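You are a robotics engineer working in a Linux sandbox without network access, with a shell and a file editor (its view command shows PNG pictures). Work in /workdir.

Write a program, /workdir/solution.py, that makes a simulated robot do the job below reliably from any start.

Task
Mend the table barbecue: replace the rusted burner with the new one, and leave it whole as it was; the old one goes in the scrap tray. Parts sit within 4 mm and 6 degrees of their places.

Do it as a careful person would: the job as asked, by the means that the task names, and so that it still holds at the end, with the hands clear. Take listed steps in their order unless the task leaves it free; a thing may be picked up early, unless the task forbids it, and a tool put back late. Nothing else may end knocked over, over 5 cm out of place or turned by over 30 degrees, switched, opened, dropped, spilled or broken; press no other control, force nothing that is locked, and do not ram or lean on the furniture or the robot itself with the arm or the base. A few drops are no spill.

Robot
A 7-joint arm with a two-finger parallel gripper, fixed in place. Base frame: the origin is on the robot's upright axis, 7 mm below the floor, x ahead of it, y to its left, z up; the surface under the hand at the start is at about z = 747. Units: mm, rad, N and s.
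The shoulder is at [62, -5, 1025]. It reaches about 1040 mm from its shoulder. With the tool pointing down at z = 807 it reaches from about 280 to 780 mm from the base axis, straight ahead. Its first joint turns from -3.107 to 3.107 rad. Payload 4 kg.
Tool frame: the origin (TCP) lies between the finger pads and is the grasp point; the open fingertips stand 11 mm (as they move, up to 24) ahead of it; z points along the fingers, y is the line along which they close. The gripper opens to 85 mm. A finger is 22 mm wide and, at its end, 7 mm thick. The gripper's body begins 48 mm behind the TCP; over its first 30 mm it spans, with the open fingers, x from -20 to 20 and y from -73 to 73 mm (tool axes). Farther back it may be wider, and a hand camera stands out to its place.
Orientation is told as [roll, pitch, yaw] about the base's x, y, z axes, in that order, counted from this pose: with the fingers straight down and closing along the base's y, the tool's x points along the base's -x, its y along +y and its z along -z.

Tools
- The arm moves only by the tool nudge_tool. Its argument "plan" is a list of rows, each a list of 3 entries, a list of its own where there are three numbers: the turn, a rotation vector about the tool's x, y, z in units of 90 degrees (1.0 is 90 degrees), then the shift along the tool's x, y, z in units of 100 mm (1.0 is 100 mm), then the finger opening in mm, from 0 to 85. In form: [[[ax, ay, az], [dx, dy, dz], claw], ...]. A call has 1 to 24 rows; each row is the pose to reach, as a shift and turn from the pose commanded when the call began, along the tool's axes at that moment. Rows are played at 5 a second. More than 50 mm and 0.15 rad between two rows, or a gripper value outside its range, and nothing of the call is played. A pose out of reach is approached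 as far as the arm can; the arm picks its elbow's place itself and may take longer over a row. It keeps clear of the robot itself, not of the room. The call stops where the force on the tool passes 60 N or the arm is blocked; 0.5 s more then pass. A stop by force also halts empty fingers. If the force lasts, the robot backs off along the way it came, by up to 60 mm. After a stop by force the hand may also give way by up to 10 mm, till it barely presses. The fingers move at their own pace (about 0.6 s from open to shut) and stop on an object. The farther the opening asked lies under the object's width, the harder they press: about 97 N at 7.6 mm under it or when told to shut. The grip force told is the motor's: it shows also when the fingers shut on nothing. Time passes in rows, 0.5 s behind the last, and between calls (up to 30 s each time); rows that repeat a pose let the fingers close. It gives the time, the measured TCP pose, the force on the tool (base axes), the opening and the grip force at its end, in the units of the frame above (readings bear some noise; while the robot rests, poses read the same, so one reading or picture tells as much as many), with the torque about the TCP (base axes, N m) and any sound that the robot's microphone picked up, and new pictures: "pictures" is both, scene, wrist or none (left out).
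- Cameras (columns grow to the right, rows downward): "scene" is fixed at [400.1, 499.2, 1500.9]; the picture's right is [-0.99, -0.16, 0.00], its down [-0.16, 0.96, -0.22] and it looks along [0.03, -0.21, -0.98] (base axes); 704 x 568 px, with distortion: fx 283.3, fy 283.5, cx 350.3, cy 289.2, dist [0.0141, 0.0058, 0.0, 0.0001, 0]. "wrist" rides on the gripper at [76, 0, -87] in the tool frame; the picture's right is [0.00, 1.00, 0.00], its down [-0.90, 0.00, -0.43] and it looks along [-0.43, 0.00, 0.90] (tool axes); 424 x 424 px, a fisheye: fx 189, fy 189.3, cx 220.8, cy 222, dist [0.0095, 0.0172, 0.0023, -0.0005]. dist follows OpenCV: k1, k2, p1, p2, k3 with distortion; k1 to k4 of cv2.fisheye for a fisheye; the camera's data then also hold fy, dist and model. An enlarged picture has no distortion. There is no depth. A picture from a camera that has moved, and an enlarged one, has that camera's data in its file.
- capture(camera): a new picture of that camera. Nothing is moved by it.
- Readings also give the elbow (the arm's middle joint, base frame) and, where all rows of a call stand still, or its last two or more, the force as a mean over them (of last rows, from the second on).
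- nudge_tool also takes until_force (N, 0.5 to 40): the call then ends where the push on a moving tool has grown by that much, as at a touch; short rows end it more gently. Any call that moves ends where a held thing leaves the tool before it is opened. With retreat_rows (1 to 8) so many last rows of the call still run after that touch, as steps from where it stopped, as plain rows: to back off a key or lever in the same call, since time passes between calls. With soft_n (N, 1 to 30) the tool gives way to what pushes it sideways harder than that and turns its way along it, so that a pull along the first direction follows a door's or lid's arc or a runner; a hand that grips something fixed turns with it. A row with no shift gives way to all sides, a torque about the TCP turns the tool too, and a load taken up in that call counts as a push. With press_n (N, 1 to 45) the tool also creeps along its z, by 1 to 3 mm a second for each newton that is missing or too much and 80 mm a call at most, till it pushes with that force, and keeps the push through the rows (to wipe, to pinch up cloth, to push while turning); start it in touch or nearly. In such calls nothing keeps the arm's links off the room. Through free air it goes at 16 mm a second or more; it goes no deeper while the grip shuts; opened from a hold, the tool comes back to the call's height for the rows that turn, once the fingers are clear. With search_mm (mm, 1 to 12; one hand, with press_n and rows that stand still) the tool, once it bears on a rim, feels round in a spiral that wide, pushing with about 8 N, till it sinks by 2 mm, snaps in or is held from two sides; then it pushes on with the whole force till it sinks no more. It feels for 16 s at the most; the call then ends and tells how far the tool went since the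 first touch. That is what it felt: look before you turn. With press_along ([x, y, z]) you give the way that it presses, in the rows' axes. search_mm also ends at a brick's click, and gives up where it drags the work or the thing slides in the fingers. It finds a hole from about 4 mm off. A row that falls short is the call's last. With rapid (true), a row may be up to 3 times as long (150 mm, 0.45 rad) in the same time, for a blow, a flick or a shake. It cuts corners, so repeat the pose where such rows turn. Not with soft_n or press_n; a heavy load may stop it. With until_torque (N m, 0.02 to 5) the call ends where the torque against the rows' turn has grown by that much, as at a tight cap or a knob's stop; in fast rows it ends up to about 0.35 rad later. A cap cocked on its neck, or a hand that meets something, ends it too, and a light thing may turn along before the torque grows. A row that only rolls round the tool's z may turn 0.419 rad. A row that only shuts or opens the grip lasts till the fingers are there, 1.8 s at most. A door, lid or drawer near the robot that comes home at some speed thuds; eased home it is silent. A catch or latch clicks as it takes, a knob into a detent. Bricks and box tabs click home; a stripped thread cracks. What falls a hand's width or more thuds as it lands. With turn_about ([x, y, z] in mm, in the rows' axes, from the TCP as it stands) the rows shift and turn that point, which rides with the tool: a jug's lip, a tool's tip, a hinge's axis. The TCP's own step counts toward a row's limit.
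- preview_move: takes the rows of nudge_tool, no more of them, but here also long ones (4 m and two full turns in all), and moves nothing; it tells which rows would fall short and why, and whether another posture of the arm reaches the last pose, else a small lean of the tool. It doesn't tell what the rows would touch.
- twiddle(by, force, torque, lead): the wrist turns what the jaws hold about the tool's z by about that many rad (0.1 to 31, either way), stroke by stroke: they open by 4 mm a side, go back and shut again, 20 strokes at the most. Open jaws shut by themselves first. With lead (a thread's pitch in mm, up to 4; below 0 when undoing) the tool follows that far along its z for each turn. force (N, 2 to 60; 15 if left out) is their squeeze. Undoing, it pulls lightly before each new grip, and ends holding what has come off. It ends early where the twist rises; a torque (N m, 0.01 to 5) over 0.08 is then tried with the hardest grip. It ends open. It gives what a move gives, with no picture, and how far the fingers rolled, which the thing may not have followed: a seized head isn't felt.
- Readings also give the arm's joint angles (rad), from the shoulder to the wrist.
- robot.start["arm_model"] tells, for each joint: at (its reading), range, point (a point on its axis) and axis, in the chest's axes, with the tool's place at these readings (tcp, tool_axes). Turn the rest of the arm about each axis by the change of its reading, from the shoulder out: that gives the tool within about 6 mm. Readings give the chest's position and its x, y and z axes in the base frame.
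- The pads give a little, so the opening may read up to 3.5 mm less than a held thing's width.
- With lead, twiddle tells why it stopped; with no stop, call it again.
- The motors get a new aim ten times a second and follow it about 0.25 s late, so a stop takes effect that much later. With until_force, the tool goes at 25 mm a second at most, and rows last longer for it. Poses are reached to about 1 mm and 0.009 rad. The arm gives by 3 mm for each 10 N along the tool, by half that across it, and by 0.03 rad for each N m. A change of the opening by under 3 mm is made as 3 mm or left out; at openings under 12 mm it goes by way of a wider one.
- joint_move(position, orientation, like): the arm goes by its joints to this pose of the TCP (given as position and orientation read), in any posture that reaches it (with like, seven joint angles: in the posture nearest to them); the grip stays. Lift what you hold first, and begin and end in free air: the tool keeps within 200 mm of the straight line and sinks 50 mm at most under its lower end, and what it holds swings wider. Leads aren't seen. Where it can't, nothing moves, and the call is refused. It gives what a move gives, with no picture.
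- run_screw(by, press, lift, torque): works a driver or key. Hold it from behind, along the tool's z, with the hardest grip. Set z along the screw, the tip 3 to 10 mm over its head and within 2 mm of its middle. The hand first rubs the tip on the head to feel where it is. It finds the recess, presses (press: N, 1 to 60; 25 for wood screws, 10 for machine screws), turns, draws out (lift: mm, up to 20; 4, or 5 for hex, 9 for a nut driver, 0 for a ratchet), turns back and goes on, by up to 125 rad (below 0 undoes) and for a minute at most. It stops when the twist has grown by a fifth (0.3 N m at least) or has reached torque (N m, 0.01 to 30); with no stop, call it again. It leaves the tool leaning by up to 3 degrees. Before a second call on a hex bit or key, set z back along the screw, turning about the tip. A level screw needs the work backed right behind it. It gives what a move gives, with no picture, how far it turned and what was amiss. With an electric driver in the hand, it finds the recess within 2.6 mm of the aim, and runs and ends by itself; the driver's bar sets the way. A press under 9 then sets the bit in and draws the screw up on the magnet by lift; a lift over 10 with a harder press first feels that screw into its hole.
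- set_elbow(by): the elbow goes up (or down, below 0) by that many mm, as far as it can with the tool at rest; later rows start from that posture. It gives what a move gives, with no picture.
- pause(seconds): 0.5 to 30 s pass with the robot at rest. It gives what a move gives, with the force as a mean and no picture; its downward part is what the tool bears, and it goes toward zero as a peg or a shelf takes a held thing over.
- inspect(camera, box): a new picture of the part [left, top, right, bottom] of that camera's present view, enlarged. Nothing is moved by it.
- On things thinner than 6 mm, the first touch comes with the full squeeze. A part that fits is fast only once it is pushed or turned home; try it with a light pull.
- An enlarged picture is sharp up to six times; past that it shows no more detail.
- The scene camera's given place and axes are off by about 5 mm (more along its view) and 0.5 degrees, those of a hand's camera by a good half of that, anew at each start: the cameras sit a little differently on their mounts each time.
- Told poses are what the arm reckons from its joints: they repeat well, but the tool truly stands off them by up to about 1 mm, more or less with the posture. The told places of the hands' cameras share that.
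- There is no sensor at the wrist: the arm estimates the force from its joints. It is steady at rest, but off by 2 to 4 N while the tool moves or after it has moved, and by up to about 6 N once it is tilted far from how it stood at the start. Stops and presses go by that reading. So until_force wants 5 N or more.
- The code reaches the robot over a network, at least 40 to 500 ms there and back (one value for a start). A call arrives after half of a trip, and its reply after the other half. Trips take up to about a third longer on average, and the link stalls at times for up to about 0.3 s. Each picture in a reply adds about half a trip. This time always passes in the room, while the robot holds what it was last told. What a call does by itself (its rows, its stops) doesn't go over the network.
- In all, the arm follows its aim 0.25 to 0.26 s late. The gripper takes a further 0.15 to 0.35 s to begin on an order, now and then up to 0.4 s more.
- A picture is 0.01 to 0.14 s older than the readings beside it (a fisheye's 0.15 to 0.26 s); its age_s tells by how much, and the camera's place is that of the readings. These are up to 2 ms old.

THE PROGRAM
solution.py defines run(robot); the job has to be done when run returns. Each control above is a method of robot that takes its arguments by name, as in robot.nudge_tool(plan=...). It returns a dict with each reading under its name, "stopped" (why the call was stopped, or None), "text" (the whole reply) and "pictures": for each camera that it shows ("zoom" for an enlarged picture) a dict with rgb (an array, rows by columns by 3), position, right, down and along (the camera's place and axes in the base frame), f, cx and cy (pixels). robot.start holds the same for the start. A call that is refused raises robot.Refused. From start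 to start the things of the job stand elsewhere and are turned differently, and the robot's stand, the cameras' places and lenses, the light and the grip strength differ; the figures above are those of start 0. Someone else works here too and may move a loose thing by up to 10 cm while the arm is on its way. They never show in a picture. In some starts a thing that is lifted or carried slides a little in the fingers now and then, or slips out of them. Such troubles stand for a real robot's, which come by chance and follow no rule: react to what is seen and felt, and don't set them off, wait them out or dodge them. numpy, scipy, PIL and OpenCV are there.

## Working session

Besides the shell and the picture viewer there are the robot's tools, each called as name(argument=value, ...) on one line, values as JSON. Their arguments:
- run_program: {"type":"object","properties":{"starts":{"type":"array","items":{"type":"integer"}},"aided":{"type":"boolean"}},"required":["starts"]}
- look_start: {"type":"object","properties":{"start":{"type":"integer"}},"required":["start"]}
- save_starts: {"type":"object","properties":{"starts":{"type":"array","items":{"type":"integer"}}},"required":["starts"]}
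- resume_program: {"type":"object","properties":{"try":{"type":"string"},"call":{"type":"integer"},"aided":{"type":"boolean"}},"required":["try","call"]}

Start 0 reads:
t: 0.0
position: [433.9, 263.5, 1080.6]
orientation: [0.0, 0.0, 0.0]
contact_force: [0.0, 0.0, 0.0]
moment: [0.0, 0.0, 0.0]
opening: 85.1
grip_force: 0.0
joint angles: [0.461, 0.363, -0.227, 1.309, 0.08, 1.478, 2.461]
elbow: [195.0, 60.9, 1419.1]
chest position: [0.1, -0.0, 1024.9]
chest axes: [[1.0, 0.0002, 0.0], [-0.0002, 1.0, 0.0], [0.0, 0.0, 1.0]]
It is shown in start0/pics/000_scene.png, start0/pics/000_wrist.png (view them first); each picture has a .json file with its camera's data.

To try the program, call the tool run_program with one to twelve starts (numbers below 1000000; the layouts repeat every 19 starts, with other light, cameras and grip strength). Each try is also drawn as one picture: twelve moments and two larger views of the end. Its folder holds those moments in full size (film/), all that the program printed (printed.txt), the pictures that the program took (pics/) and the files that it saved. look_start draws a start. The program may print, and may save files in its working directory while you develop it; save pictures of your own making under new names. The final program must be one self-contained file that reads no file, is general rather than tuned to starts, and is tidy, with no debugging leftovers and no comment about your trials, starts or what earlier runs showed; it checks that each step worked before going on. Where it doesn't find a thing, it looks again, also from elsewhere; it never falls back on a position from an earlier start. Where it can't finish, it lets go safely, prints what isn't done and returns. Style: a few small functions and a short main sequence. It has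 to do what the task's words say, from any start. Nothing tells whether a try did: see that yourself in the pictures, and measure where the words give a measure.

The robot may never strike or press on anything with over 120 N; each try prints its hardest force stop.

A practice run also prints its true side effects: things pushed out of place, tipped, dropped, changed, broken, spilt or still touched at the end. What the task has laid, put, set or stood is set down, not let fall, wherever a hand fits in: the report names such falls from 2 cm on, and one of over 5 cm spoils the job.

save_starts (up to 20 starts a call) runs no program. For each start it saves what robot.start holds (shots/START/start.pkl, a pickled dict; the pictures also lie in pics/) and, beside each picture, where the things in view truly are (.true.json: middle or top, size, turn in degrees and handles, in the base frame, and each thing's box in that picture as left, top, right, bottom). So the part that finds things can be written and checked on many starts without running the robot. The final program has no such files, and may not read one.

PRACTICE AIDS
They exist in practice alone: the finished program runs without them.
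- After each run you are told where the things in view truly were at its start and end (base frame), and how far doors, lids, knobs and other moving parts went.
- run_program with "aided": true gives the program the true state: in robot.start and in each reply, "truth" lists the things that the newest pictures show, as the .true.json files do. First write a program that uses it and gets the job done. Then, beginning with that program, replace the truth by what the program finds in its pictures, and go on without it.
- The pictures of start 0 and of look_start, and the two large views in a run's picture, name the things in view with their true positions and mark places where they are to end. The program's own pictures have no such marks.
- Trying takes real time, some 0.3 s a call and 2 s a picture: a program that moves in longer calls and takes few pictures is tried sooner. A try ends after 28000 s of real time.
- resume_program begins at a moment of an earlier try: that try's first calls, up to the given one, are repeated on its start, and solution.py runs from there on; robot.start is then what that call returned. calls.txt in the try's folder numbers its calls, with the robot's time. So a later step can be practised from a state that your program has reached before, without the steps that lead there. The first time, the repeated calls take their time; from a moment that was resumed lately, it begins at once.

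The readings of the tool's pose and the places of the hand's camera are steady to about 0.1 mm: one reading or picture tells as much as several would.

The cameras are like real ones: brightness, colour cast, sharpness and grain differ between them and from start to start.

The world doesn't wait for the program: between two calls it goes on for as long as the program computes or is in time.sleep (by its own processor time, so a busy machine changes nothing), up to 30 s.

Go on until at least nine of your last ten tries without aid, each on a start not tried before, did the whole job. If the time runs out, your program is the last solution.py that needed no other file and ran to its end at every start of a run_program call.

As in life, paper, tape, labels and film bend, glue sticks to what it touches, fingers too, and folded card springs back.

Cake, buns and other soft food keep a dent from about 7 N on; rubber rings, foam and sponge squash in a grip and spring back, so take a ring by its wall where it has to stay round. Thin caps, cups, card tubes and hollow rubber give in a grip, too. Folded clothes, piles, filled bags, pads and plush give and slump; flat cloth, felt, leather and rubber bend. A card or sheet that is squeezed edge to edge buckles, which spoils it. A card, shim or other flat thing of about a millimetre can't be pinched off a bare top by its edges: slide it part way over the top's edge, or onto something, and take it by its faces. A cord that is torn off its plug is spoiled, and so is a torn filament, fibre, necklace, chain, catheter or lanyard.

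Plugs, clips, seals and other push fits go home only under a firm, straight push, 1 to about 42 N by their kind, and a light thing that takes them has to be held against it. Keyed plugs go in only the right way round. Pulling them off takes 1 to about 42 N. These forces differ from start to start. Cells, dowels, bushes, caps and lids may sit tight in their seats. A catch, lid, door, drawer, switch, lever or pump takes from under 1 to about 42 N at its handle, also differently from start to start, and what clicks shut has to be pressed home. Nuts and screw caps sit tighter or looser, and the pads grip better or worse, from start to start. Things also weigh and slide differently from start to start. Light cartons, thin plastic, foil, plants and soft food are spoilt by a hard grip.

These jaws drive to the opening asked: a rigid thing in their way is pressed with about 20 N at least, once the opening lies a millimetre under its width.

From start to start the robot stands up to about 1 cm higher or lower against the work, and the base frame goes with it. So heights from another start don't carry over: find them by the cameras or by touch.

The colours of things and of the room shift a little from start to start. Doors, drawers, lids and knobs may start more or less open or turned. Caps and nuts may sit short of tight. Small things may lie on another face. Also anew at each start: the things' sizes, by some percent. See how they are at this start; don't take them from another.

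```bash
cd /workdir; ls -laR . | head -50; cat start0/pics/*.json; nproc; python3 -V
```

```text
.:
total 16
drwxr-xr-x  4 agent agent 4096 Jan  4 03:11 .
drwxr-xr-x 22 root  root  4096 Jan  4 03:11 ..
drwxr-xr-x  2 agent agent 4096 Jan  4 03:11 pics
drwxr-xr-x  3 agent agent 4096 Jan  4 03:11 start0

./pics:
total 8
drwxr-xr-x 2 agent agent 4096 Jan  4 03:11 .
drwxr-xr-x 4 agent agent 4096 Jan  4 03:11 ..

./start0:
total 12
drwxr-xr-x 3 agent agent 4096 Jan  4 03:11 .
drwxr-xr-x 4 agent agent 4096 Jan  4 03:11 ..
drwxr-xr-x 2 agent agent 4096 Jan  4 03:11 pics

./start0/pics:
total 856
drwxr-xr-x 2 agent agent   4096 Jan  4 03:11 .
drwxr-xr-x 3 agent agent   4096 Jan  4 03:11 ..
-rw-r--r-- 1 agent agent    271 Jan  1  1970 000_scene.json
-rw-r--r-- 1 agent agent 588492 Jan  1  1970 000_scene.png
-rw-r--r-- 1 agent agent    267 Jan  1  1970 000_wrist.json
-rw-r--r-- 1 agent agent 266515 Jan  1  1970 000_wrist.png
{"position": [400.1, 499.2, 1500.9], "right": [-0.9872, -0.1594, 0.0], "down": [-0.1556, 0.9639, -0.2159], "along": [0.0344, -0.2132, -0.9764], "f": 283.3, "cx": 350.3, "cy": 289.2, "fy": 283.5, "dist": [0.0141, 0.0058, 0.0, 0.0001, 0], "model": "radial", "age_s": 0.036}{"position": [357.7, 262.2, 1167.4], "right": [-0.0013, 1.0, 0.0017], "down": [0.903, 0.0005, 0.4298], "along": [0.4298, 0.0021, -0.903], "f": 189.0, "cx": 220.8, "cy": 222.0, "fy": 189.3, "dist": [0.0095, 0.0172, 0.0023, -0.0005], "model": "fisheye", "age_s": 0.202}2
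Python 3.13.15
```

View /workdir/start0/pics/000_scene.png

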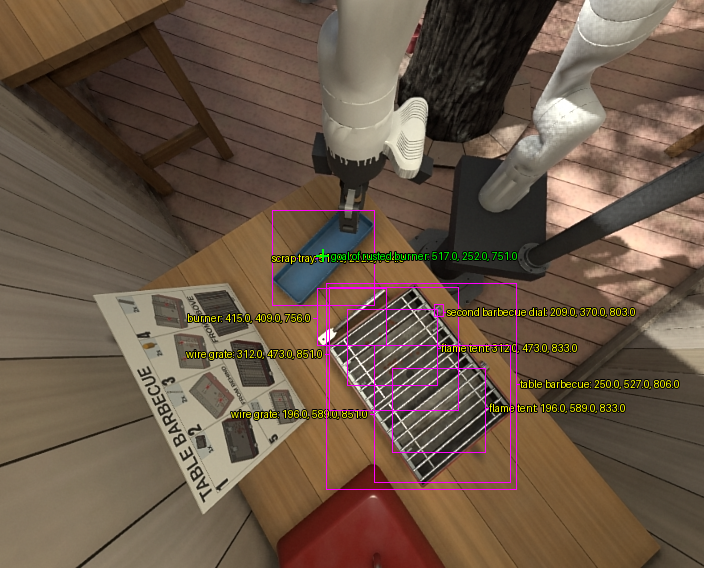

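View /workdir/start0/pics/000_wrist.png

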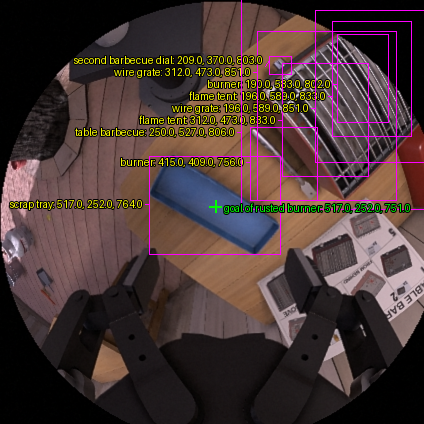

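save_starts(starts=[0,1,2,3,4,5,6,7,8,9,10,11,12,13,14,15,16,17,18])

```text
shots/0: start.pkl, pics/000_scene.true.json, pics/000_wrist.true.json
shots/1: start.pkl, pics/000_scene.true.json, pics/000_wrist.true.json
shots/2: start.pkl, pics/000_scene.true.json, pics/000_wrist.true.json
shots/3: start.pkl, pics/000_scene.true.json, pics/000_wrist.true.json
shots/4: start.pkl, pics/000_scene.true.json, pics/000_wrist.true.json
shots/5: start.pkl, pics/000_scene.true.json, pics/000_wrist.true.json
shots/6: start.pkl, pics/000_scene.true.json, pics/000_wrist.true.json
shots/7: start.pkl, pics/000_scene.true.json, pics/000_wrist.true.json
shots/8: start.pkl, pics/000_scene.true.json, pics/000_wrist.true.json
shots/9: start.pkl, pics/000_scene.true.json, pics/000_wrist.true.json
shots/10: start.pkl, pics/000_scene.true.json, pics/000_wrist.true.json
shots/11: start.pkl, pics/000_scene.true.json, pics/000_wrist.true.json
shots/12: start.pkl, pics/000_scene.true.json, pics/000_wrist.true.json
shots/13: start.pkl, pics/000_scene.true.json, pics/000_wrist.true.json
shots/14: start.pkl, pics/000_scene.true.json, pics/000_wrist.true.json
shots/15: start.pkl, pics/000_scene.true.json, pics/000_wrist.true.json
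shots/16: start.pkl, pics/000_scene.true.json, pics/000_wrist.true.json
shots/17: start.pkl, pics/000_scene.true.json, pics/000_wrist.true.json
shots/18: start.pkl, pics/000_scene.true.json, pics/000_wrist.true.json
```

```bash
cd /workdir; ls -R shots/0; cat shots/0/pics/000_scene.true.json; echo; cat shots/0/pics/000_wrist.true.json; python3 -c "
import pickle
s=pickle.load(open('shots/0/start.pkl','rb'))
for k,v in s.items():
    if k=='pictures':
        for c,p in v.items(): print(c,{a:(b if a!='rgb' else b.shape) for a,b in p.items()})
    else: print(k,v)
"
```

```text
shots/0:
pics
start.pkl

shots/0/pics:
000_scene.json
000_scene.png
000_scene.true.json
000_wrist.json
000_wrist.png
000_wrist.true.json
{"time_s": 0.0, "things": [{"name": "burner", "centre": [190.0, 583.0, 802.0], "size": [24.0, 215.0, 18.0], "yaw": -45.0, "tilt": 0, "foot_top_z": [793.0, 811.0]}, {"name": "burner", "centre": [415.0, 409.0, 756.0], "size": [24.0, 215.0, 18.0], "yaw": -42.0, "tilt": 0, "foot_top_z": [747.0, 764.0], "box": [317, 288, 386, 345]}, {"name": "flame tent", "centre": [196.0, 589.0, 833.0], "size": [52.0, 222.0, 20.0], "yaw": -45.0, "tilt": 0, "foot_top_z": [823.0, 843.0], "box": [392, 368, 485, 452]}, {"name": "flame tent", "centre": [312.0, 473.0, 833.0], "size": [52.0, 222.0, 20.0], "yaw": -45.0, "tilt": 0, "foot_top_z": [823.0, 843.0], "box": [347, 309, 437, 385]}, {"name": "wire grate", "centre": [196.0, 589.0, 851.0], "size": [158.0, 239.0, 12.0], "yaw": -45.0, "tilt": 0, "foot_top_z": [845.0, 857.0], "box": [374, 345, 510, 482]}, {"name": "wire grate", "centre": [312.0, 473.0, 851.0], "size": [158.0, 239.0, 12.0], "yaw": -45.0, "tilt": 0, "foot_top_z": [845.0, 857.0], "box": [329, 287, 458, 410]}, {"name": "scrap", "top": [517.0, 252.0, 751.0], "size": [96.0, 294.0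], "yaw": -33.0}, {"name": "scrap tray", "centre": [517.0, 252.0, 764.0], "size": [102.0, 300.0, 35.0], "yaw": -33.0, "tilt": 0, "foot_top_z": [747.0, 782.0], "box": [272, 210, 374, 305]}, {"name": "second barbecue dial", "centre": [209.0, 370.0, 803.0], "handles": [[208.0, 369.0, 803.0]], "moves": "turns", "axis": [-0.71, -0.71, 0.0], "pivot": [215.0, 375.0, 803.0], "now": 0.0, "shut_open": [0.0, 90.0], "box": [434, 304, 443, 316]}, {"name": "table barbecue", "centre": [250.0, 527.0, 806.0], "size": [335.0, 263.0, 118.0], "yaw": -45.0, "tilt": 0, "foot_top_z": [747.0, 865.0], "box": [326, 283, 516, 489]}]}
{"time_s": 0.0, "things": [{"name": "burner", "centre": [190.0, 583.0, 802.0], "size": [24.0, 215.0, 18.0], "yaw": -45.0, "tilt": 0, "foot_top_z": [793.0, 811.0], "box": [337, 34, 388, 122]}, {"name": "burner", "centre": [415.0, 409.0, 756.0], "size": [24.0, 215.0, 18.0], "yaw": -42.0, "tilt": 0, "foot_top_z": [747.0, 764.0], "box": [250, 127, 317, 200]}, {"name": "flame tent", "centre": [196.0, 589.0, 833.0], "size": [52.0, 222.0, 20.0], "yaw": -45.0, "tilt": 0, "foot_top_z": [823.0, 843.0], "box": [332, 21, 411, 136]}, {"name": "flame tent", "centre": [312.0, 473.0, 833.0], "size": [52.0, 222.0, 20.0], "yaw": -45.0, "tilt": 0, "foot_top_z": [823.0, 843.0], "box": [282, 63, 368, 176]}, {"name": "wire grate", "centre": [196.0, 589.0, 851.0], "size": [158.0, 239.0, 12.0], "yaw": -45.0, "tilt": 0, "foot_top_z": [845.0, 857.0], "box": [315, 10, 438, 162]}, {"name": "wire grate", "centre": [312.0, 473.0, 851.0], "size": [158.0, 239.0, 12.0], "yaw": -45.0, "tilt": 0, "foot_top_z": [845.0, 857.0], "box": [257, 31, 396, 200]}, {"name": "scrap", "top": [517.0, 252.0, 751.0], "size": [96.0, 294.0], "yaw": -33.0}, {"name": "scrap tray", "centre": [517.0, 252.0, 764.0], "size":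 [102.0, 300.0, 35.0], "yaw": -33.0, "tilt": 0, "foot_top_z": [747.0, 782.0], "box": [149, 156, 280, 254]}, {"name": "second barbecue dial", "centre": [209.0, 370.0, 803.0], "handles": [[208.0, 369.0, 803.0]], "moves": "turns", "axis": [-0.71, -0.71, 0.0], "pivot": [215.0, 375.0, 803.0], "now": 0.0, "shut_open": [0.0, 90.0], "box": [269, 56, 291, 74]}, {"name": "table barbecue", "centre": [250.0, 527.0, 806.0], "size": [335.0, 263.0, 118.0], "yaw": -45.0, "tilt": 0, "foot_top_z": [747.0, 865.0], "box": [241, -2, 444, 209]}]}stopped None
text t: 0.0
position: [433.9, 263.5, 1080.6]
orientation: [0.0, 0.0, 0.0]
contact_force: [0.0, 0.0, 0.0]
moment: [0.0, 0.0, 0.0]
opening: 85.1
grip_force: 0.0
joint angles: [0.461, 0.363, -0.227, 1.309, 0.08, 1.478, 2.461]
elbow: [195.0, 60.9, 1419.1]
chest position: [0.1, -0.0, 1024.9]
chest axes: [[1.0, 0.0002, 0.0], [-0.0002, 1.0, 0.0], [0.0, 0.0, 1.0]]
t 0.0
position [433.9, 263.5, 1080.6]
orientation [0.0, 0.0, 0.0]
contact_force [0.0, 0.0, 0.0]
moment [0.0, 0.0, 0.0]
opening 85.1
grip_force 0.0
joint angles [0.461, 0.363, -0.227, 1.309, 0.08, 1.478, 2.461]
elbow [195.0, 60.9, 1419.1]
chest position [0.1, -0.0, 1024.9]
chest axes [[1.0, 0.0002, 0.0], [-0.0002, 1.0, 0.0], [0.0, 0.0, 1.0]]
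scene {'position': array([ 400.1,  499.2, 1500.9]), 'right': array([-0.9872, -0.1594,  0.    ]), 'down': array([-0.1556,  0.9639, -0.2159]), 'along': array([ 0.0344, -0.2132, -0.9764]), 'f': 283.3, 'cx': 350.3, 'cy': 289.2, 'fy': 283.5, 'dist': array([0.0141, 0.0058, 0.    , 0.0001, 0.    ]), 'model': 'radial', 'age_s': 0.036, 'rgb': (568, 704, 3)}
wrist {'position': array([ 357.7,  262.2, 1167.4]), 'right': array([-0.0013,  1.    ,  0.0017]), 'down': array([9.030e-01, 5.000e-04, 4.298e-01]), 'along': array([ 0.4298,  0.0021, -0.903 ]), 'f': 189.0, 'cx': 220.8, 'cy': 222.0, 'fy': 189.3, 'dist': array([ 0.0095,  0.0172,  0.0023, -0.0005]), 'model': 'fisheye', 'age_s': 0.202, 'rgb': (424, 424, 3)}
arm_model {'at': [0.46094, 0.36268, -0.22707, 1.3097, 0.07994, 1.47742, 2.46091], 'range': [[-3.05433, 3.05433], [-2.19911, 2.19911], [-3.05433, 3.05433], [0.03491, 2.53073], [-3.05433, 3.05433], [-2.04204, 2.04204], [-3.05433, 3.05433]], 'point': [[60.0, 0.0, -128.4], [62.4, -4.8, 0.0], [132.1, 22.7, 196.7], [195.0, 60.9, 393.9], [352.2, 196.5, 375.1], [434.1, 263.1, 365.3], [434.0, 263.3, 197.8]], 'axis': [[0.0, 0.0, 1.0], [-0.4448, 0.8956, 0.0], [-0.3178, -0.1578, -0.9349], [-0.6219, 0.779, 0.0799], [-0.7735, -0.627, 0.0926], [-0.6297, 0.7768, 0.0003], [-0.0003, -0.0006, 1.0]], 'slides': [False, False, False, False, False, False, False], 'tcp': [434.0, 263.4, 55.8], 'tool_axes': [[-1.0, -0.0005, -0.0003], [-0.0005, 1.0, 0.0006], [0.0003, 0.0006, -1.0]]}
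```

```bash
cd /workdir; python3 -c "
from PIL import Image
ims=[Image.open(f'shots/{i}/pics/000_scene.png') for i in range(19)]
print([i.size for i in ims])
for k in range(0,19,6):
    W=Image.new('RGB',(704*3,568*2))
    for j,im in enumerate(ims[k:k+6]): W.paste(im,(704*(j%3),568*(j//3)))
    W.save(f'/tmp/m{k}.png')
"; pip list 2>/dev/null
```

```text
[(704, 568), (704, 568), (704, 568), (704, 568), (704, 568), (704, 568), (704, 568), (704, 568), (704, 568), (704, 568), (704, 568), (704, 568), (704, 568), (704, 568), (704, 568), (704, 568), (704, 568), (704, 568), (704, 568)]
```

View /tmp/m0.png

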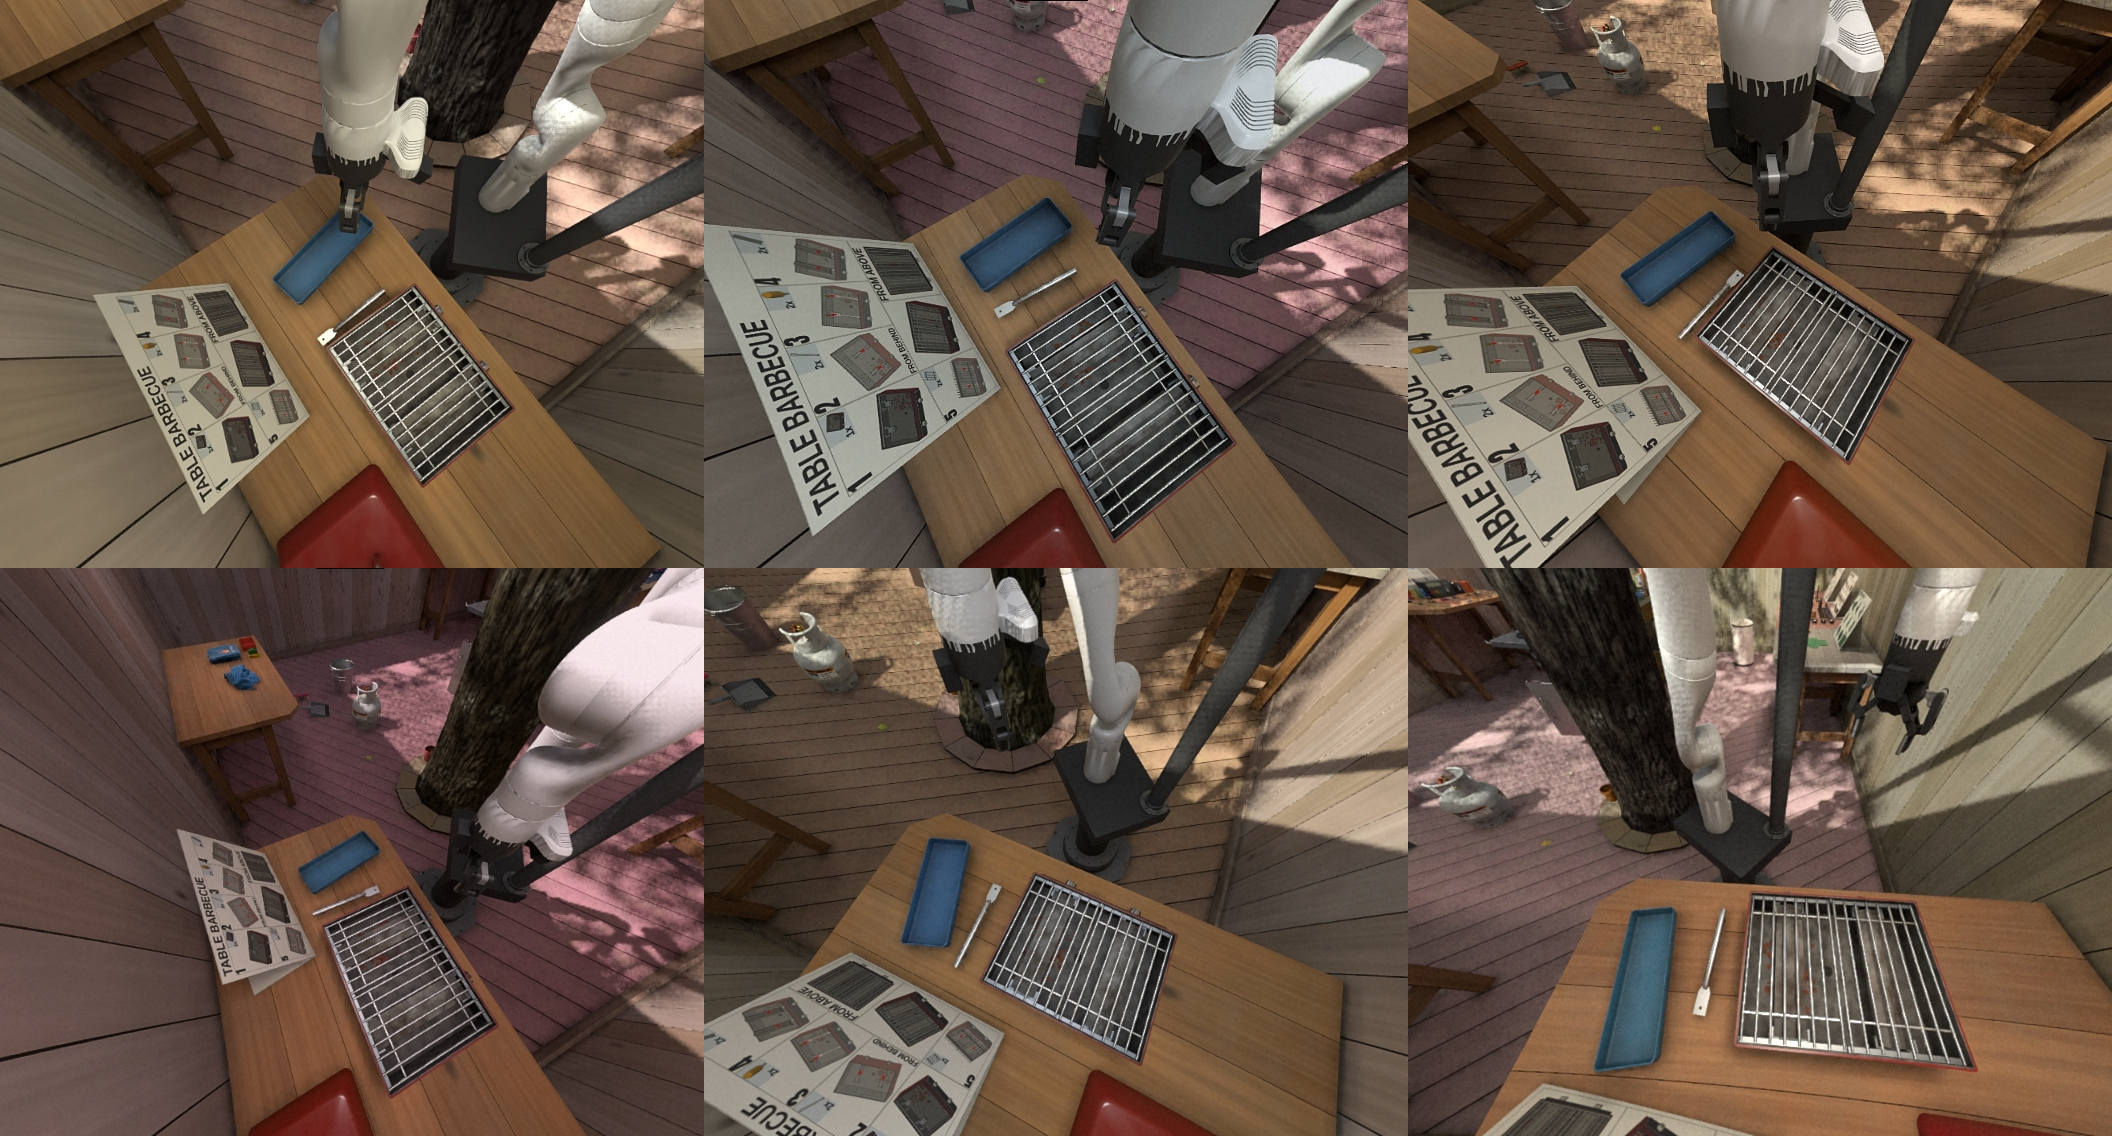

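View /tmp/m6.png

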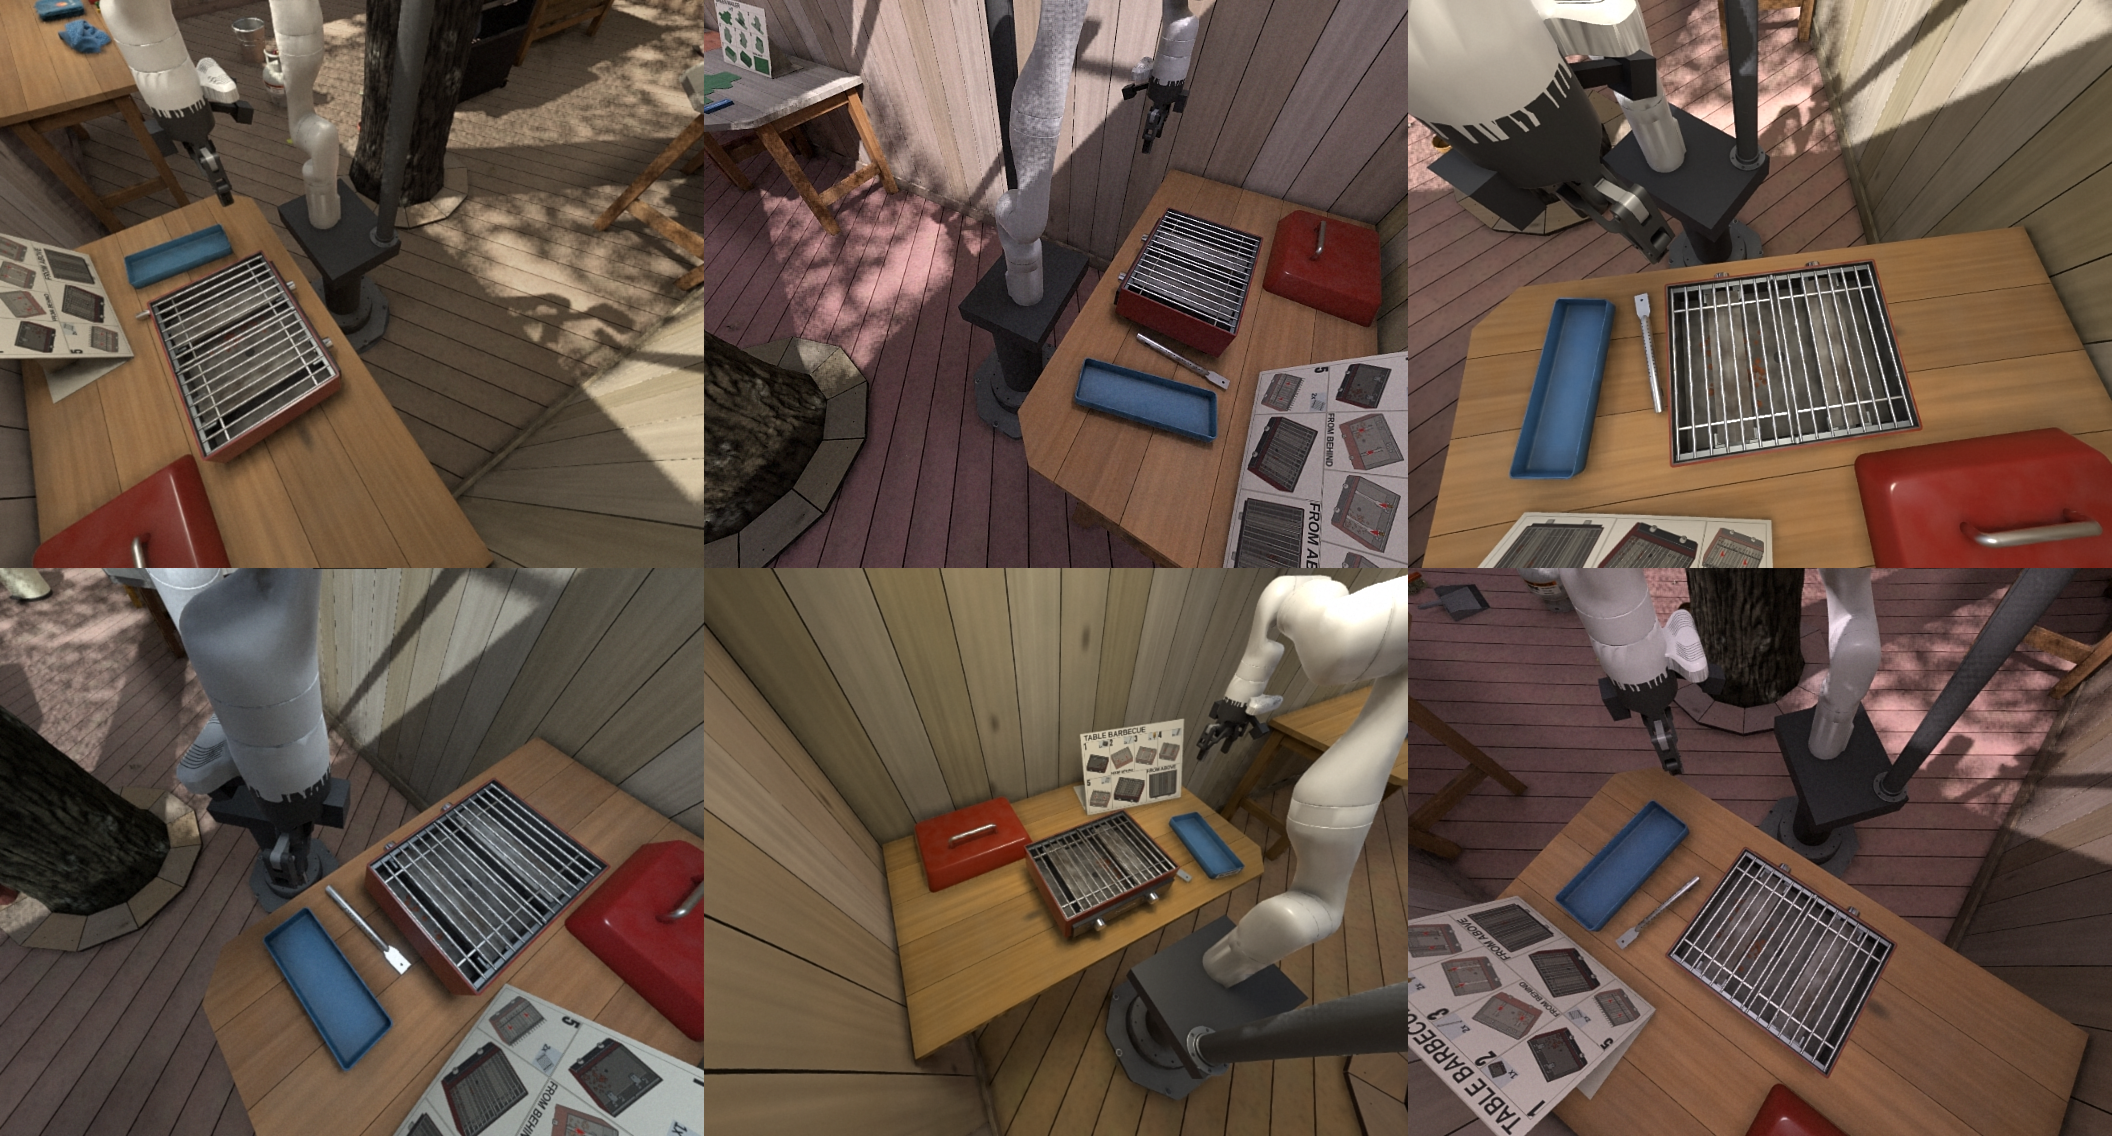

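View /tmp/m12.png

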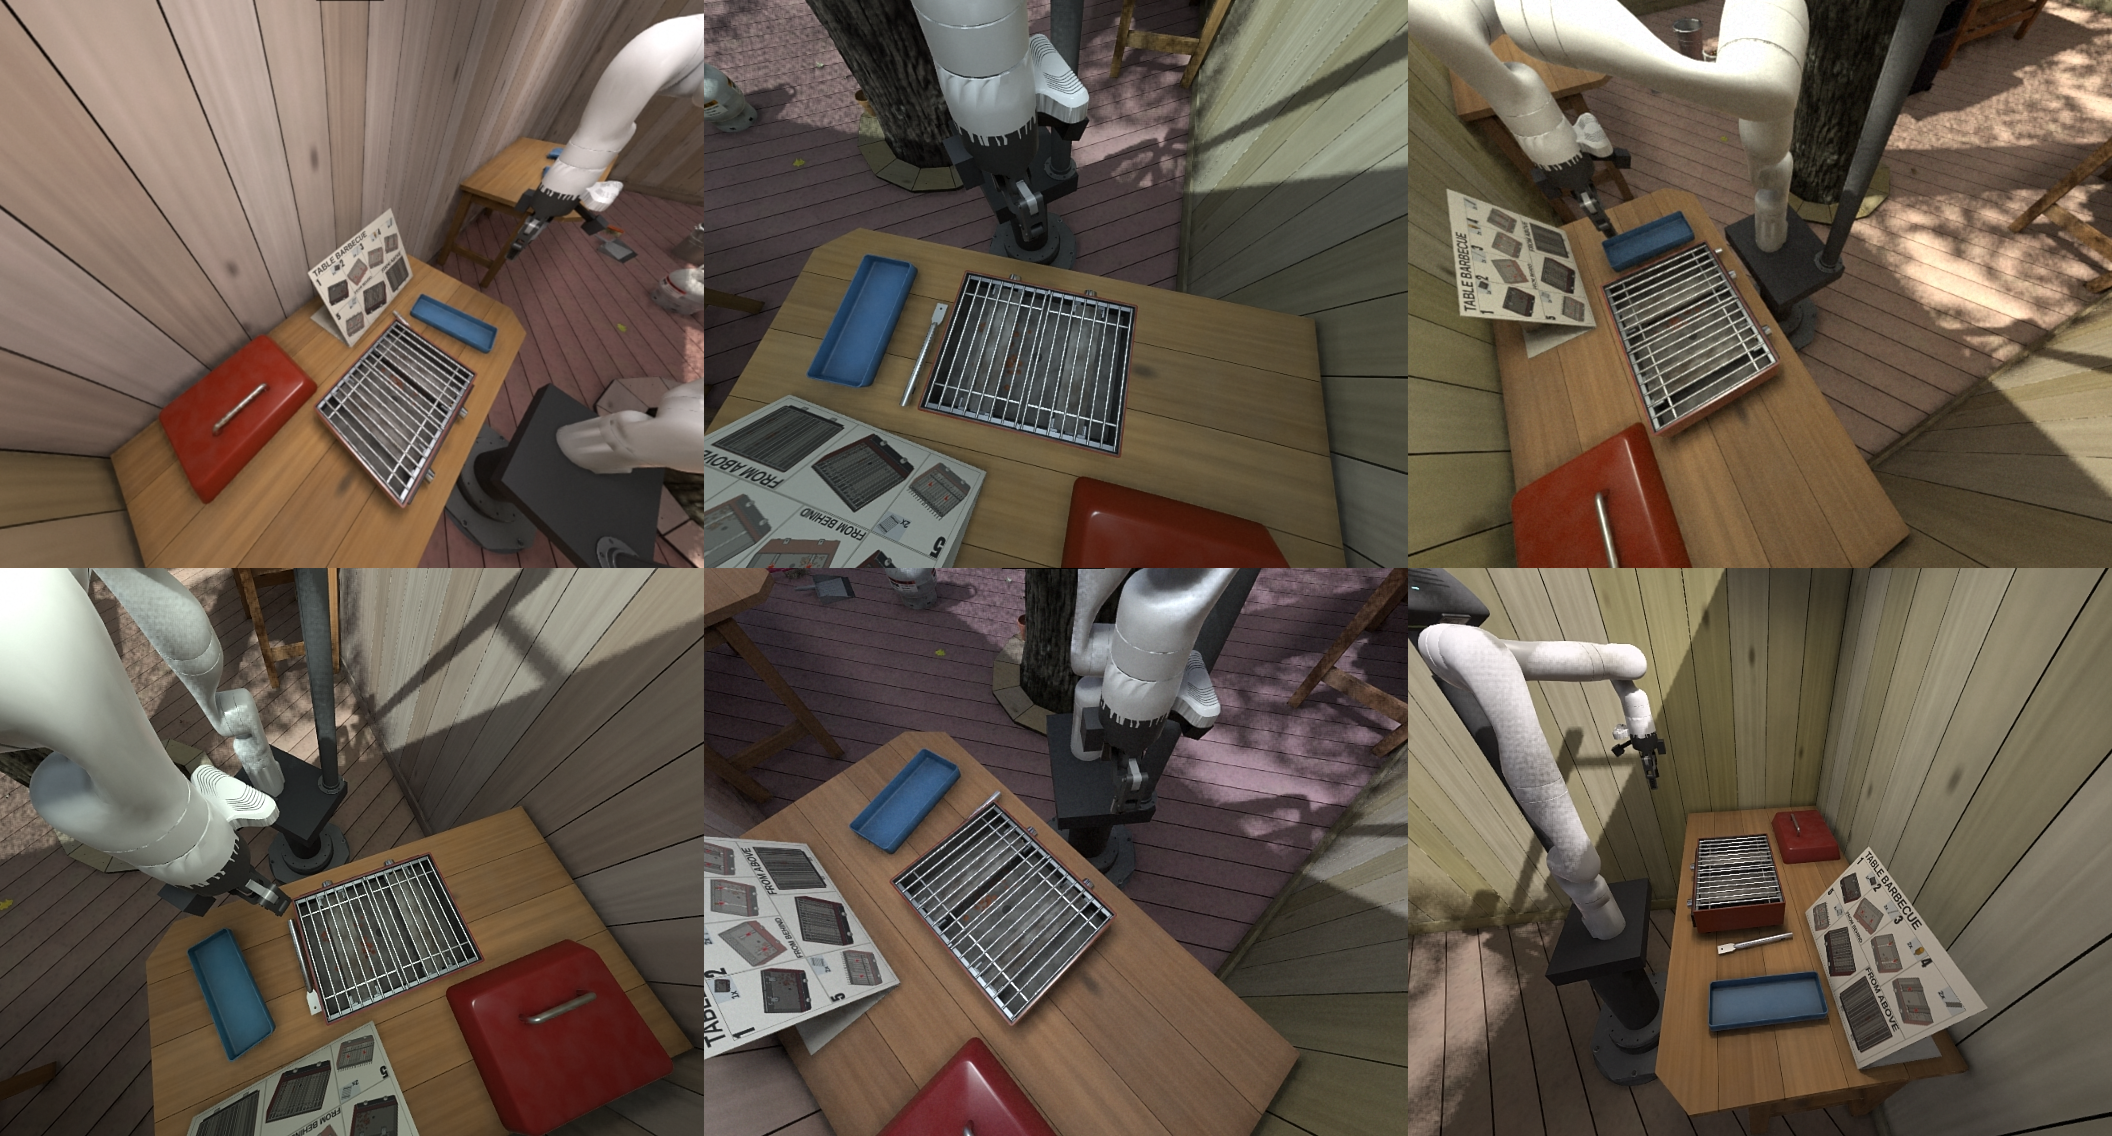

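```bash
cd /workdir; python3 -c "
import json,pickle
for i in range(19):
    s=pickle.load(open(f'shots/{i}/start.pkl','rb'))
    print('==',i,s['position'],s['orientation'],s['scene']['position'],s['scene']['f'],s['wrist']['f'])
    seen=set()
    for c in ['scene','wrist']:
      for t in json.load(open(f'shots/{i}/pics/000_{c}.true.json'))['things']:
        k=(t['name'],tuple(t.get('centre',t.get('top'))))
        if k in seen or t['name']=='scrap': continue
        seen.add(k)
        print('  ',t['name'][:14],[int(a) for a in k[1]],[int(a) for a in t.get('size',[])],t.get('yaw'),t.get('now',''),end=';')
    print()
"
```

```text
Traceback (most recent call last):
  File "<string>", line 5, in <module>
    print('==',i,s['position'],s['orientation'],s['scene']['position'],s['scene']['f'],s['wrist']['f'])
                                                ~^^^^^^^^^
KeyError: 'scene'
```

```bash
cd /workdir; python3 -c "
import json,pickle
for i in range(19):
    s=pickle.load(open(f'shots/{i}/start.pkl','rb'))
    P=s['pictures']
    print('==',i,s['position'],s['orientation'],P['scene']['position'],P['scene']['f'],P['wrist']['f'],s['joint angles'])
    seen=set()
    for c in ['scene','wrist']:
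      for t in json.load(open(f'shots/{i}/pics/000_{c}.true.json'))['things']:
        k=(t['name'],tuple(t.get('centre',t.get('top'))))
        if k in seen or t['name']=='scrap' or 'dial' in t['name']: continue
        seen.add(k)
        print(' ',t['name'][-6:],[int(a) for a in k[1]],[int(a) for a in t.get('size',[])],t.get('yaw'),end=';')
    print()
"; python3 -c "import numpy,scipy,cv2,PIL;print(numpy.__version__,scipy.__version__,cv2.__version__)"; python3 -c "import matplotlib"
```

```text
== 0 [433.9, 263.5, 1080.6] [0.0, 0.0, 0.0] [ 400.1  499.2 1500.9] 283.3 189.0 [0.461, 0.363, -0.227, 1.309, 0.08, 1.478, 2.461]
  burner [190, 583, 802] [24, 215, 18] -45.0;  burner [415, 409, 756] [24, 215, 18] -42.0;  e tent [196, 589, 833] [52, 222, 20] -45.0;  e tent [312, 473, 833] [52, 222, 20] -45.0;   grate [196, 589, 851] [158, 239, 12] -45.0;   grate [312, 473, 851] [158, 239, 12] -45.0;  p tray [517, 252, 764] [102, 300, 35] -33.0;  rbecue [250, 527, 806] [335, 263, 118] -45.0;
== 1 [366.7, 310.5, 1060.4] [0.0, 0.0, 0.0] [ 400.1  499.3 1344.3] 231.6 189.0 [0.796, 0.307, 0.01, 1.442, -0.003, 1.393, 2.356]
  burner [206, 633, 805] [26, 235, 19] -46.0;  burner [477, 389, 754] [26, 235, 19] -49.0;  e tent [212, 639, 838] [56, 242, 22] -46.0;  e tent [338, 511, 838] [56, 242, 22] -46.0;   grate [212, 639, 858] [172, 261, 13] -46.0;   grate [338, 511, 858] [172, 261, 13] -46.0;  p tray [554, 273, 763] [115, 290, 37] -41.0;  rbecue [271, 570, 809] [365, 286, 129] -46.0;
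== 2 [193.3, 417.3, 1076.8] [0.0, 0.0, 0.0] [ 219.9  648.7 1331.2] 248.9 189.0 [1.267, 0.304, 0.012, 1.395, -0.003, 1.443, 1.887]
  burner [317, 450, 745] [25, 220, 18] 137.0;  e tent [60, 625, 823] [53, 226, 21] -42.0;  e tent [185, 513, 823] [53, 226, 21] -42.0;   grate [60, 625, 842] [161, 244, 12] -42.0;   grate [185, 513, 842] [161, 244, 12] -42.0;  rbecue [119, 565, 796] [341, 268, 121] -42.0;  p tray [395, 317, 753] [107, 293, 35] -52.0;
== 3 [250.7, 385.5, 1096.4] [0.0, 0.0, 0.0] [ 400.5  648.3 1505.5] 231.6 189.0 [1.237, 0.279, 0.18, 1.368, -0.049, 1.497, 2.079]
  burner [496, 405, 754] [26, 237, 19] 129.0;  e tent [241, 642, 839] [57, 244, 22] -49.0;  e tent [361, 506, 839] [57, 244, 22] -49.0;   grate [241, 642, 859] [174, 264, 13] -49.0;   grate [361, 506, 859] [174, 264, 13] -49.0;  rbecue [296, 570, 809] [369, 289, 130] -49.0;
== 4 [359.7, 110.4, 1132.8] [0.0, 0.0, 0.0] [ 399.6  498.8 1502.9] 279.6 189.0 [2.187, -0.445, 1.272, 1.597, 0.426, 1.674, 2.246]
  burner [550, 337, 755] [25, 223, 18] 136.0;  e tent [281, 566, 835] [54, 230, 21] -45.0;  e tent [401, 445, 835] [54, 230, 21] -45.0;   grate [281, 566, 854] [164, 248, 12] -45.0;   grate [401, 445, 854] [164, 248, 12] -45.0;
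== 5 [-96.9, 362.6, 1109.5] [-0.002, 0.0, 0.0] [ 398.5  498.6 1349.7] 236.7 189.0 [1.307, 0.314, -0.939, 1.41, 0.251, 1.545, 0.913]
  burner [365, 325, 759] [26, 233, 19] -56.0;  e tent [163, 611, 843] [56, 240, 22] -52.0;  e tent [274, 472, 843] [56, 240, 22] -52.0;   grate [163, 611, 862] [171, 259, 13] -52.0;   grate [274, 472, 862] [171, 259, 13] -52.0;
== 6 [342.6, 153.7, 1129.7] [0.0, 0.005, -0.002] [ 399.   648.4 1513.9] 320.8 189.0 [0.253, 0.028, -0.246, 1.564, 0.005, 1.555, 2.639]
  burner [532, 46, 749] [27, 243, 20] 85.0;  e tent [450, 391, 836] [58, 250, 23] -91.0;  e tent [446, 205, 836] [58, 250, 23] -91.0;   grate [450, 391, 857] [178, 270, 14] -91.0;   grate [446, 205, 857] [178, 270, 14] -91.0;  rbecue [442, 298, 806] [377, 296, 133] -91.0;
== 7 [244.4, 354.3, 1074.3] [0.0, 0.0, 0.0] [ 399.  -498.1 1506. ] 336.9 189.0 [1.054, 0.215, -0.042, 1.522, 0.009, 1.403, 2.044]
  burner [450, 294, 806] [26, 232, 19] -93.0;  burner [503, -15, 756] [26, 232, 19] -98.0;  e tent [459, 293, 839] [56, 239, 22] -93.0;  e tent [450, 116, 839] [56, 239, 22] -93.0;   grate [459, 293, 858] [170, 258, 13] -93.0;   grate [450, 116, 858] [170, 258, 13] -93.0;  rbecue [449, 205, 810] [361, 283, 128] -93.0;
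== 8 [345.8, 303.5, 1091.2] [0.002, 0.0, 0.0] [ 399.1  499.4 1345.8] 295.5 189.0 [0.775, 0.251, -0.049, 1.422, 0.01, 1.468, 2.318]
  burner [449, 281, 755] [26, 234, 19] 139.0;  e tent [267, 568, 839] [56, 241, 22] -49.0;  e tent [384, 433, 839] [56, 241, 22] -49.0;   grate [267, 568, 859] [172, 260, 13] -49.0;   grate [384, 433, 859] [172, 260, 13] -49.0;  rbecue [321, 497, 810] [363, 285, 128] -49.0;  p tray [572, 198, 765] [104, 305, 39] -58.0;
== 9 [312.8, -337.5, 1047.6] [0.0, -0.002, 0.002] [ 399.7 -498.4 1358.6] 268.3 189.0 [-0.911, 0.278, 0.028, 1.525, -0.009, 1.339, -2.201]
  burner [677, -140, 807] [28, 247, 20] -131.0;  burner [408, -357, 753] [28, 247, 20] -125.0;  e tent [684, -146, 842] [59, 255, 23] -131.0;  e tent [559, -288, 842] [59, 255, 23] -131.0;   grate [684, -146, 862] [182, 275, 14] -131.0;   grate [559, -288, 862] [182, 275, 14] -131.0;  p tray [349, -481, 762] [115, 285, 39] -129.0;  rbecue [617, -213, 811] [384, 301, 136] -131.0;
== 10 [491.5, -232.5, 1063.1] [0.0, 0.0, 0.0] [  52.   499.  1504.7] 278.3 189.0 [-0.127, 0.469, 0.62, 1.26, -0.265, 1.492, -2.426]
  burner [433, 244, 804] [26, 234, 19] -90.0;  burner [412, -89, 754] [26, 234, 19] 104.0;  e tent [441, 244, 838] [56, 242, 22] -90.0;  e tent [440, 64, 838] [56, 242, 22] -90.0;   grate [441, 244, 857] [172, 261, 13] -90.0;   grate [440, 64, 857] [172, 261, 13] -90.0;  p tray [391, -262, 762] [114, 271, 35] -101.0;  eaflet [761, -202, 873] [408, 187, 258] -102.0;
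== 11 [436.3, 145.3, 1069.5] [0.0, 0.0, 0.0] [ 399.7  498.9 1498.8] 332.0 189.0 [-0.304, 0.358, -0.949, 1.503, 0.291, 1.431, 2.484]
  burner [287, 541, 800] [25, 223, 18] -51.0;  burner [575, 317, 751] [25, 223, 18] -64.0;  e tent [293, 546, 831] [54, 230, 21] -51.0;  e tent [401, 414, 831] [54, 230, 21] -51.0;   grate [293, 546, 850] [164, 248, 12] -51.0;   grate [401, 414, 850] [164, 248, 12] -51.0;  p tray [626, 188, 761] [119, 312, 37] -55.0;  rbecue [343, 476, 804] [347, 272, 123] -51.0;
== 12 [448.2, -101.0, 1131.9] [0.0, -0.002, 0.0] [ 401.7  498.4 1500.1] 231.6 189.0 [-0.017, 0.206, 0.316, 1.358, -0.065, 1.587, -2.817]
  burner [445, 365, 800] [26, 231, 19] -86.0;  burner [553, 44, 750] [26, 231, 19] 80.0;  e tent [454, 366, 833] [55, 237, 22] -86.0;  e tent [467, 190, 833] [55, 237, 22] -86.0;   grate [454, 366, 852] [169, 256, 13] -86.0;   grate [467, 190, 852] [169, 256, 13] -86.0;  p tray [490, -92, 758] [105, 290, 34] -77.0;
== 13 [162.4, 426.2, 1020.1] [0.002, 0.0, 0.0] [ 219.4  649.  1332.7] 262.9 189.0 [1.314, 0.335, -0.024, 1.536, 0.007, 1.271, 1.801]
  burner [444, 475, 747] [24, 219, 18] 139.0;  e tent [168, 656, 825] [53, 225, 21] -40.0;  e tent [296, 548, 825] [53, 225, 21] -40.0;   grate [168, 656, 843] [161, 243, 12] -40.0;   grate [296, 548, 843] [161, 243, 12] -40.0;  rbecue [229, 598, 798] [340, 267, 120] -40.0;
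== 14 [459.8, -1.7, 1087.1] [0.0, -0.002, 0.0] [ 399.1  498.6 1523.1] 292.5 189.0 [0.948, 0.6, 1.67, 1.517, -0.6, 1.67, -2.466]
  burner [415, 282, 811] [28, 252, 21] -92.0;  burner [343, -57, 756] [28, 252, 21] -98.0;  e tent [424, 282, 847] [60, 259, 24] -92.0;  e tent [418, 89, 847] [60, 259, 24] -92.0;   grate [424, 282, 868] [185, 280, 14] -92.0;   grate [418, 89, 868] [185, 280, 14] -92.0;  rbecue [415, 186, 815] [391, 307, 138] -92.0;  p tray [401, -189, 765] [112, 271, 38] -92.0;  eaflet [725, -194, 871] [394, 181, 249] -92.0;
== 15 [385.0, 331.3, 1124.6] [0.0, 0.0, 0.0] [ 398.9  499.4 1496. ] 264.3 189.0 [0.803, 0.365, 0.017, 1.155, -0.007, 1.621, 2.354]
  burner [465, 404, 745] [26, 237, 19] -40.0;  e tent [230, 598, 830] [57, 244, 22] -40.0;  e tent [367, 481, 830] [57, 244, 22] -40.0;   grate [230, 598, 849] [174, 263, 13] -40.0;   grate [367, 481, 849] [174, 263, 13] -40.0;  rbecue [295, 535, 800] [368, 288, 130] -40.0;  p tray [600, 280, 752] [109, 281, 34] -27.0;
== 16 [106.4, 361.1, 1095.4] [0.0, 0.0, 0.0] [ 219.8  648.6 1498.7] 343.5 189.0 [1.415, 0.124, -0.028, 1.566, 0.003, 1.45, 1.698]
  burner [391, 213, 749] [26, 230, 19] -46.0;  e tent [245, 517, 832] [55, 237, 22] -51.0;  e tent [355, 380, 832] [55, 237, 22] -51.0;   grate [245, 517, 851] [169, 256, 13] -51.0;   grate [355, 380, 851] [169, 256, 13] -51.0;  rbecue [296, 445, 803] [358, 281, 127] -51.0;
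== 17 [271.1, 261.0, 1116.6] [0.0, 0.0, 0.002] [ 400.6 -647.4 1495.3] 276.3 189.0 [0.878, 0.052, -0.01, 1.58, 0.0, 1.511, 2.255]
  burner [493, 159, 794] [26, 237, 19] -96.0;  burner [511, -162, 743] [26, 237, 19] 91.0;  e tent [502, 158, 828] [57, 244, 22] -96.0;  e tent [484, -22, 828] [57, 244, 22] -96.0;   grate [502, 158, 848] [174, 263, 13] -96.0;   grate [484, -22, 848] [174, 263, 13] -96.0;  rbecue [487, 69, 798] [368, 289, 130] -96.0;
== 18 [381.7, 312.1, 1062.1] [0.002, 0.0, -0.002] [ 399.5  498.7 1332.1] 309.4 189.0 [0.773, 0.333, 0.01, 1.4, -0.005, 1.408, 2.377]
  burner [382, 56, 744] [25, 227, 18] -86.0;  e tent [388, 406, 825] [54, 233, 21] -83.0;  e tent [409, 234, 825] [54, 233, 21] -83.0;   grate [388, 406, 844] [166, 252, 13] -83.0;   grate [409, 234, 844] [166, 252, 13] -83.0;  rbecue [393, 319, 797] [352, 276, 124] -83.0;
2.3.5 1.16.1 4.12.0Traceback (most recent call last):
  File "<string>", line 1, in <module>
    import matplotlib
ModuleNotFoundError: No module named 'matplotlib'
```

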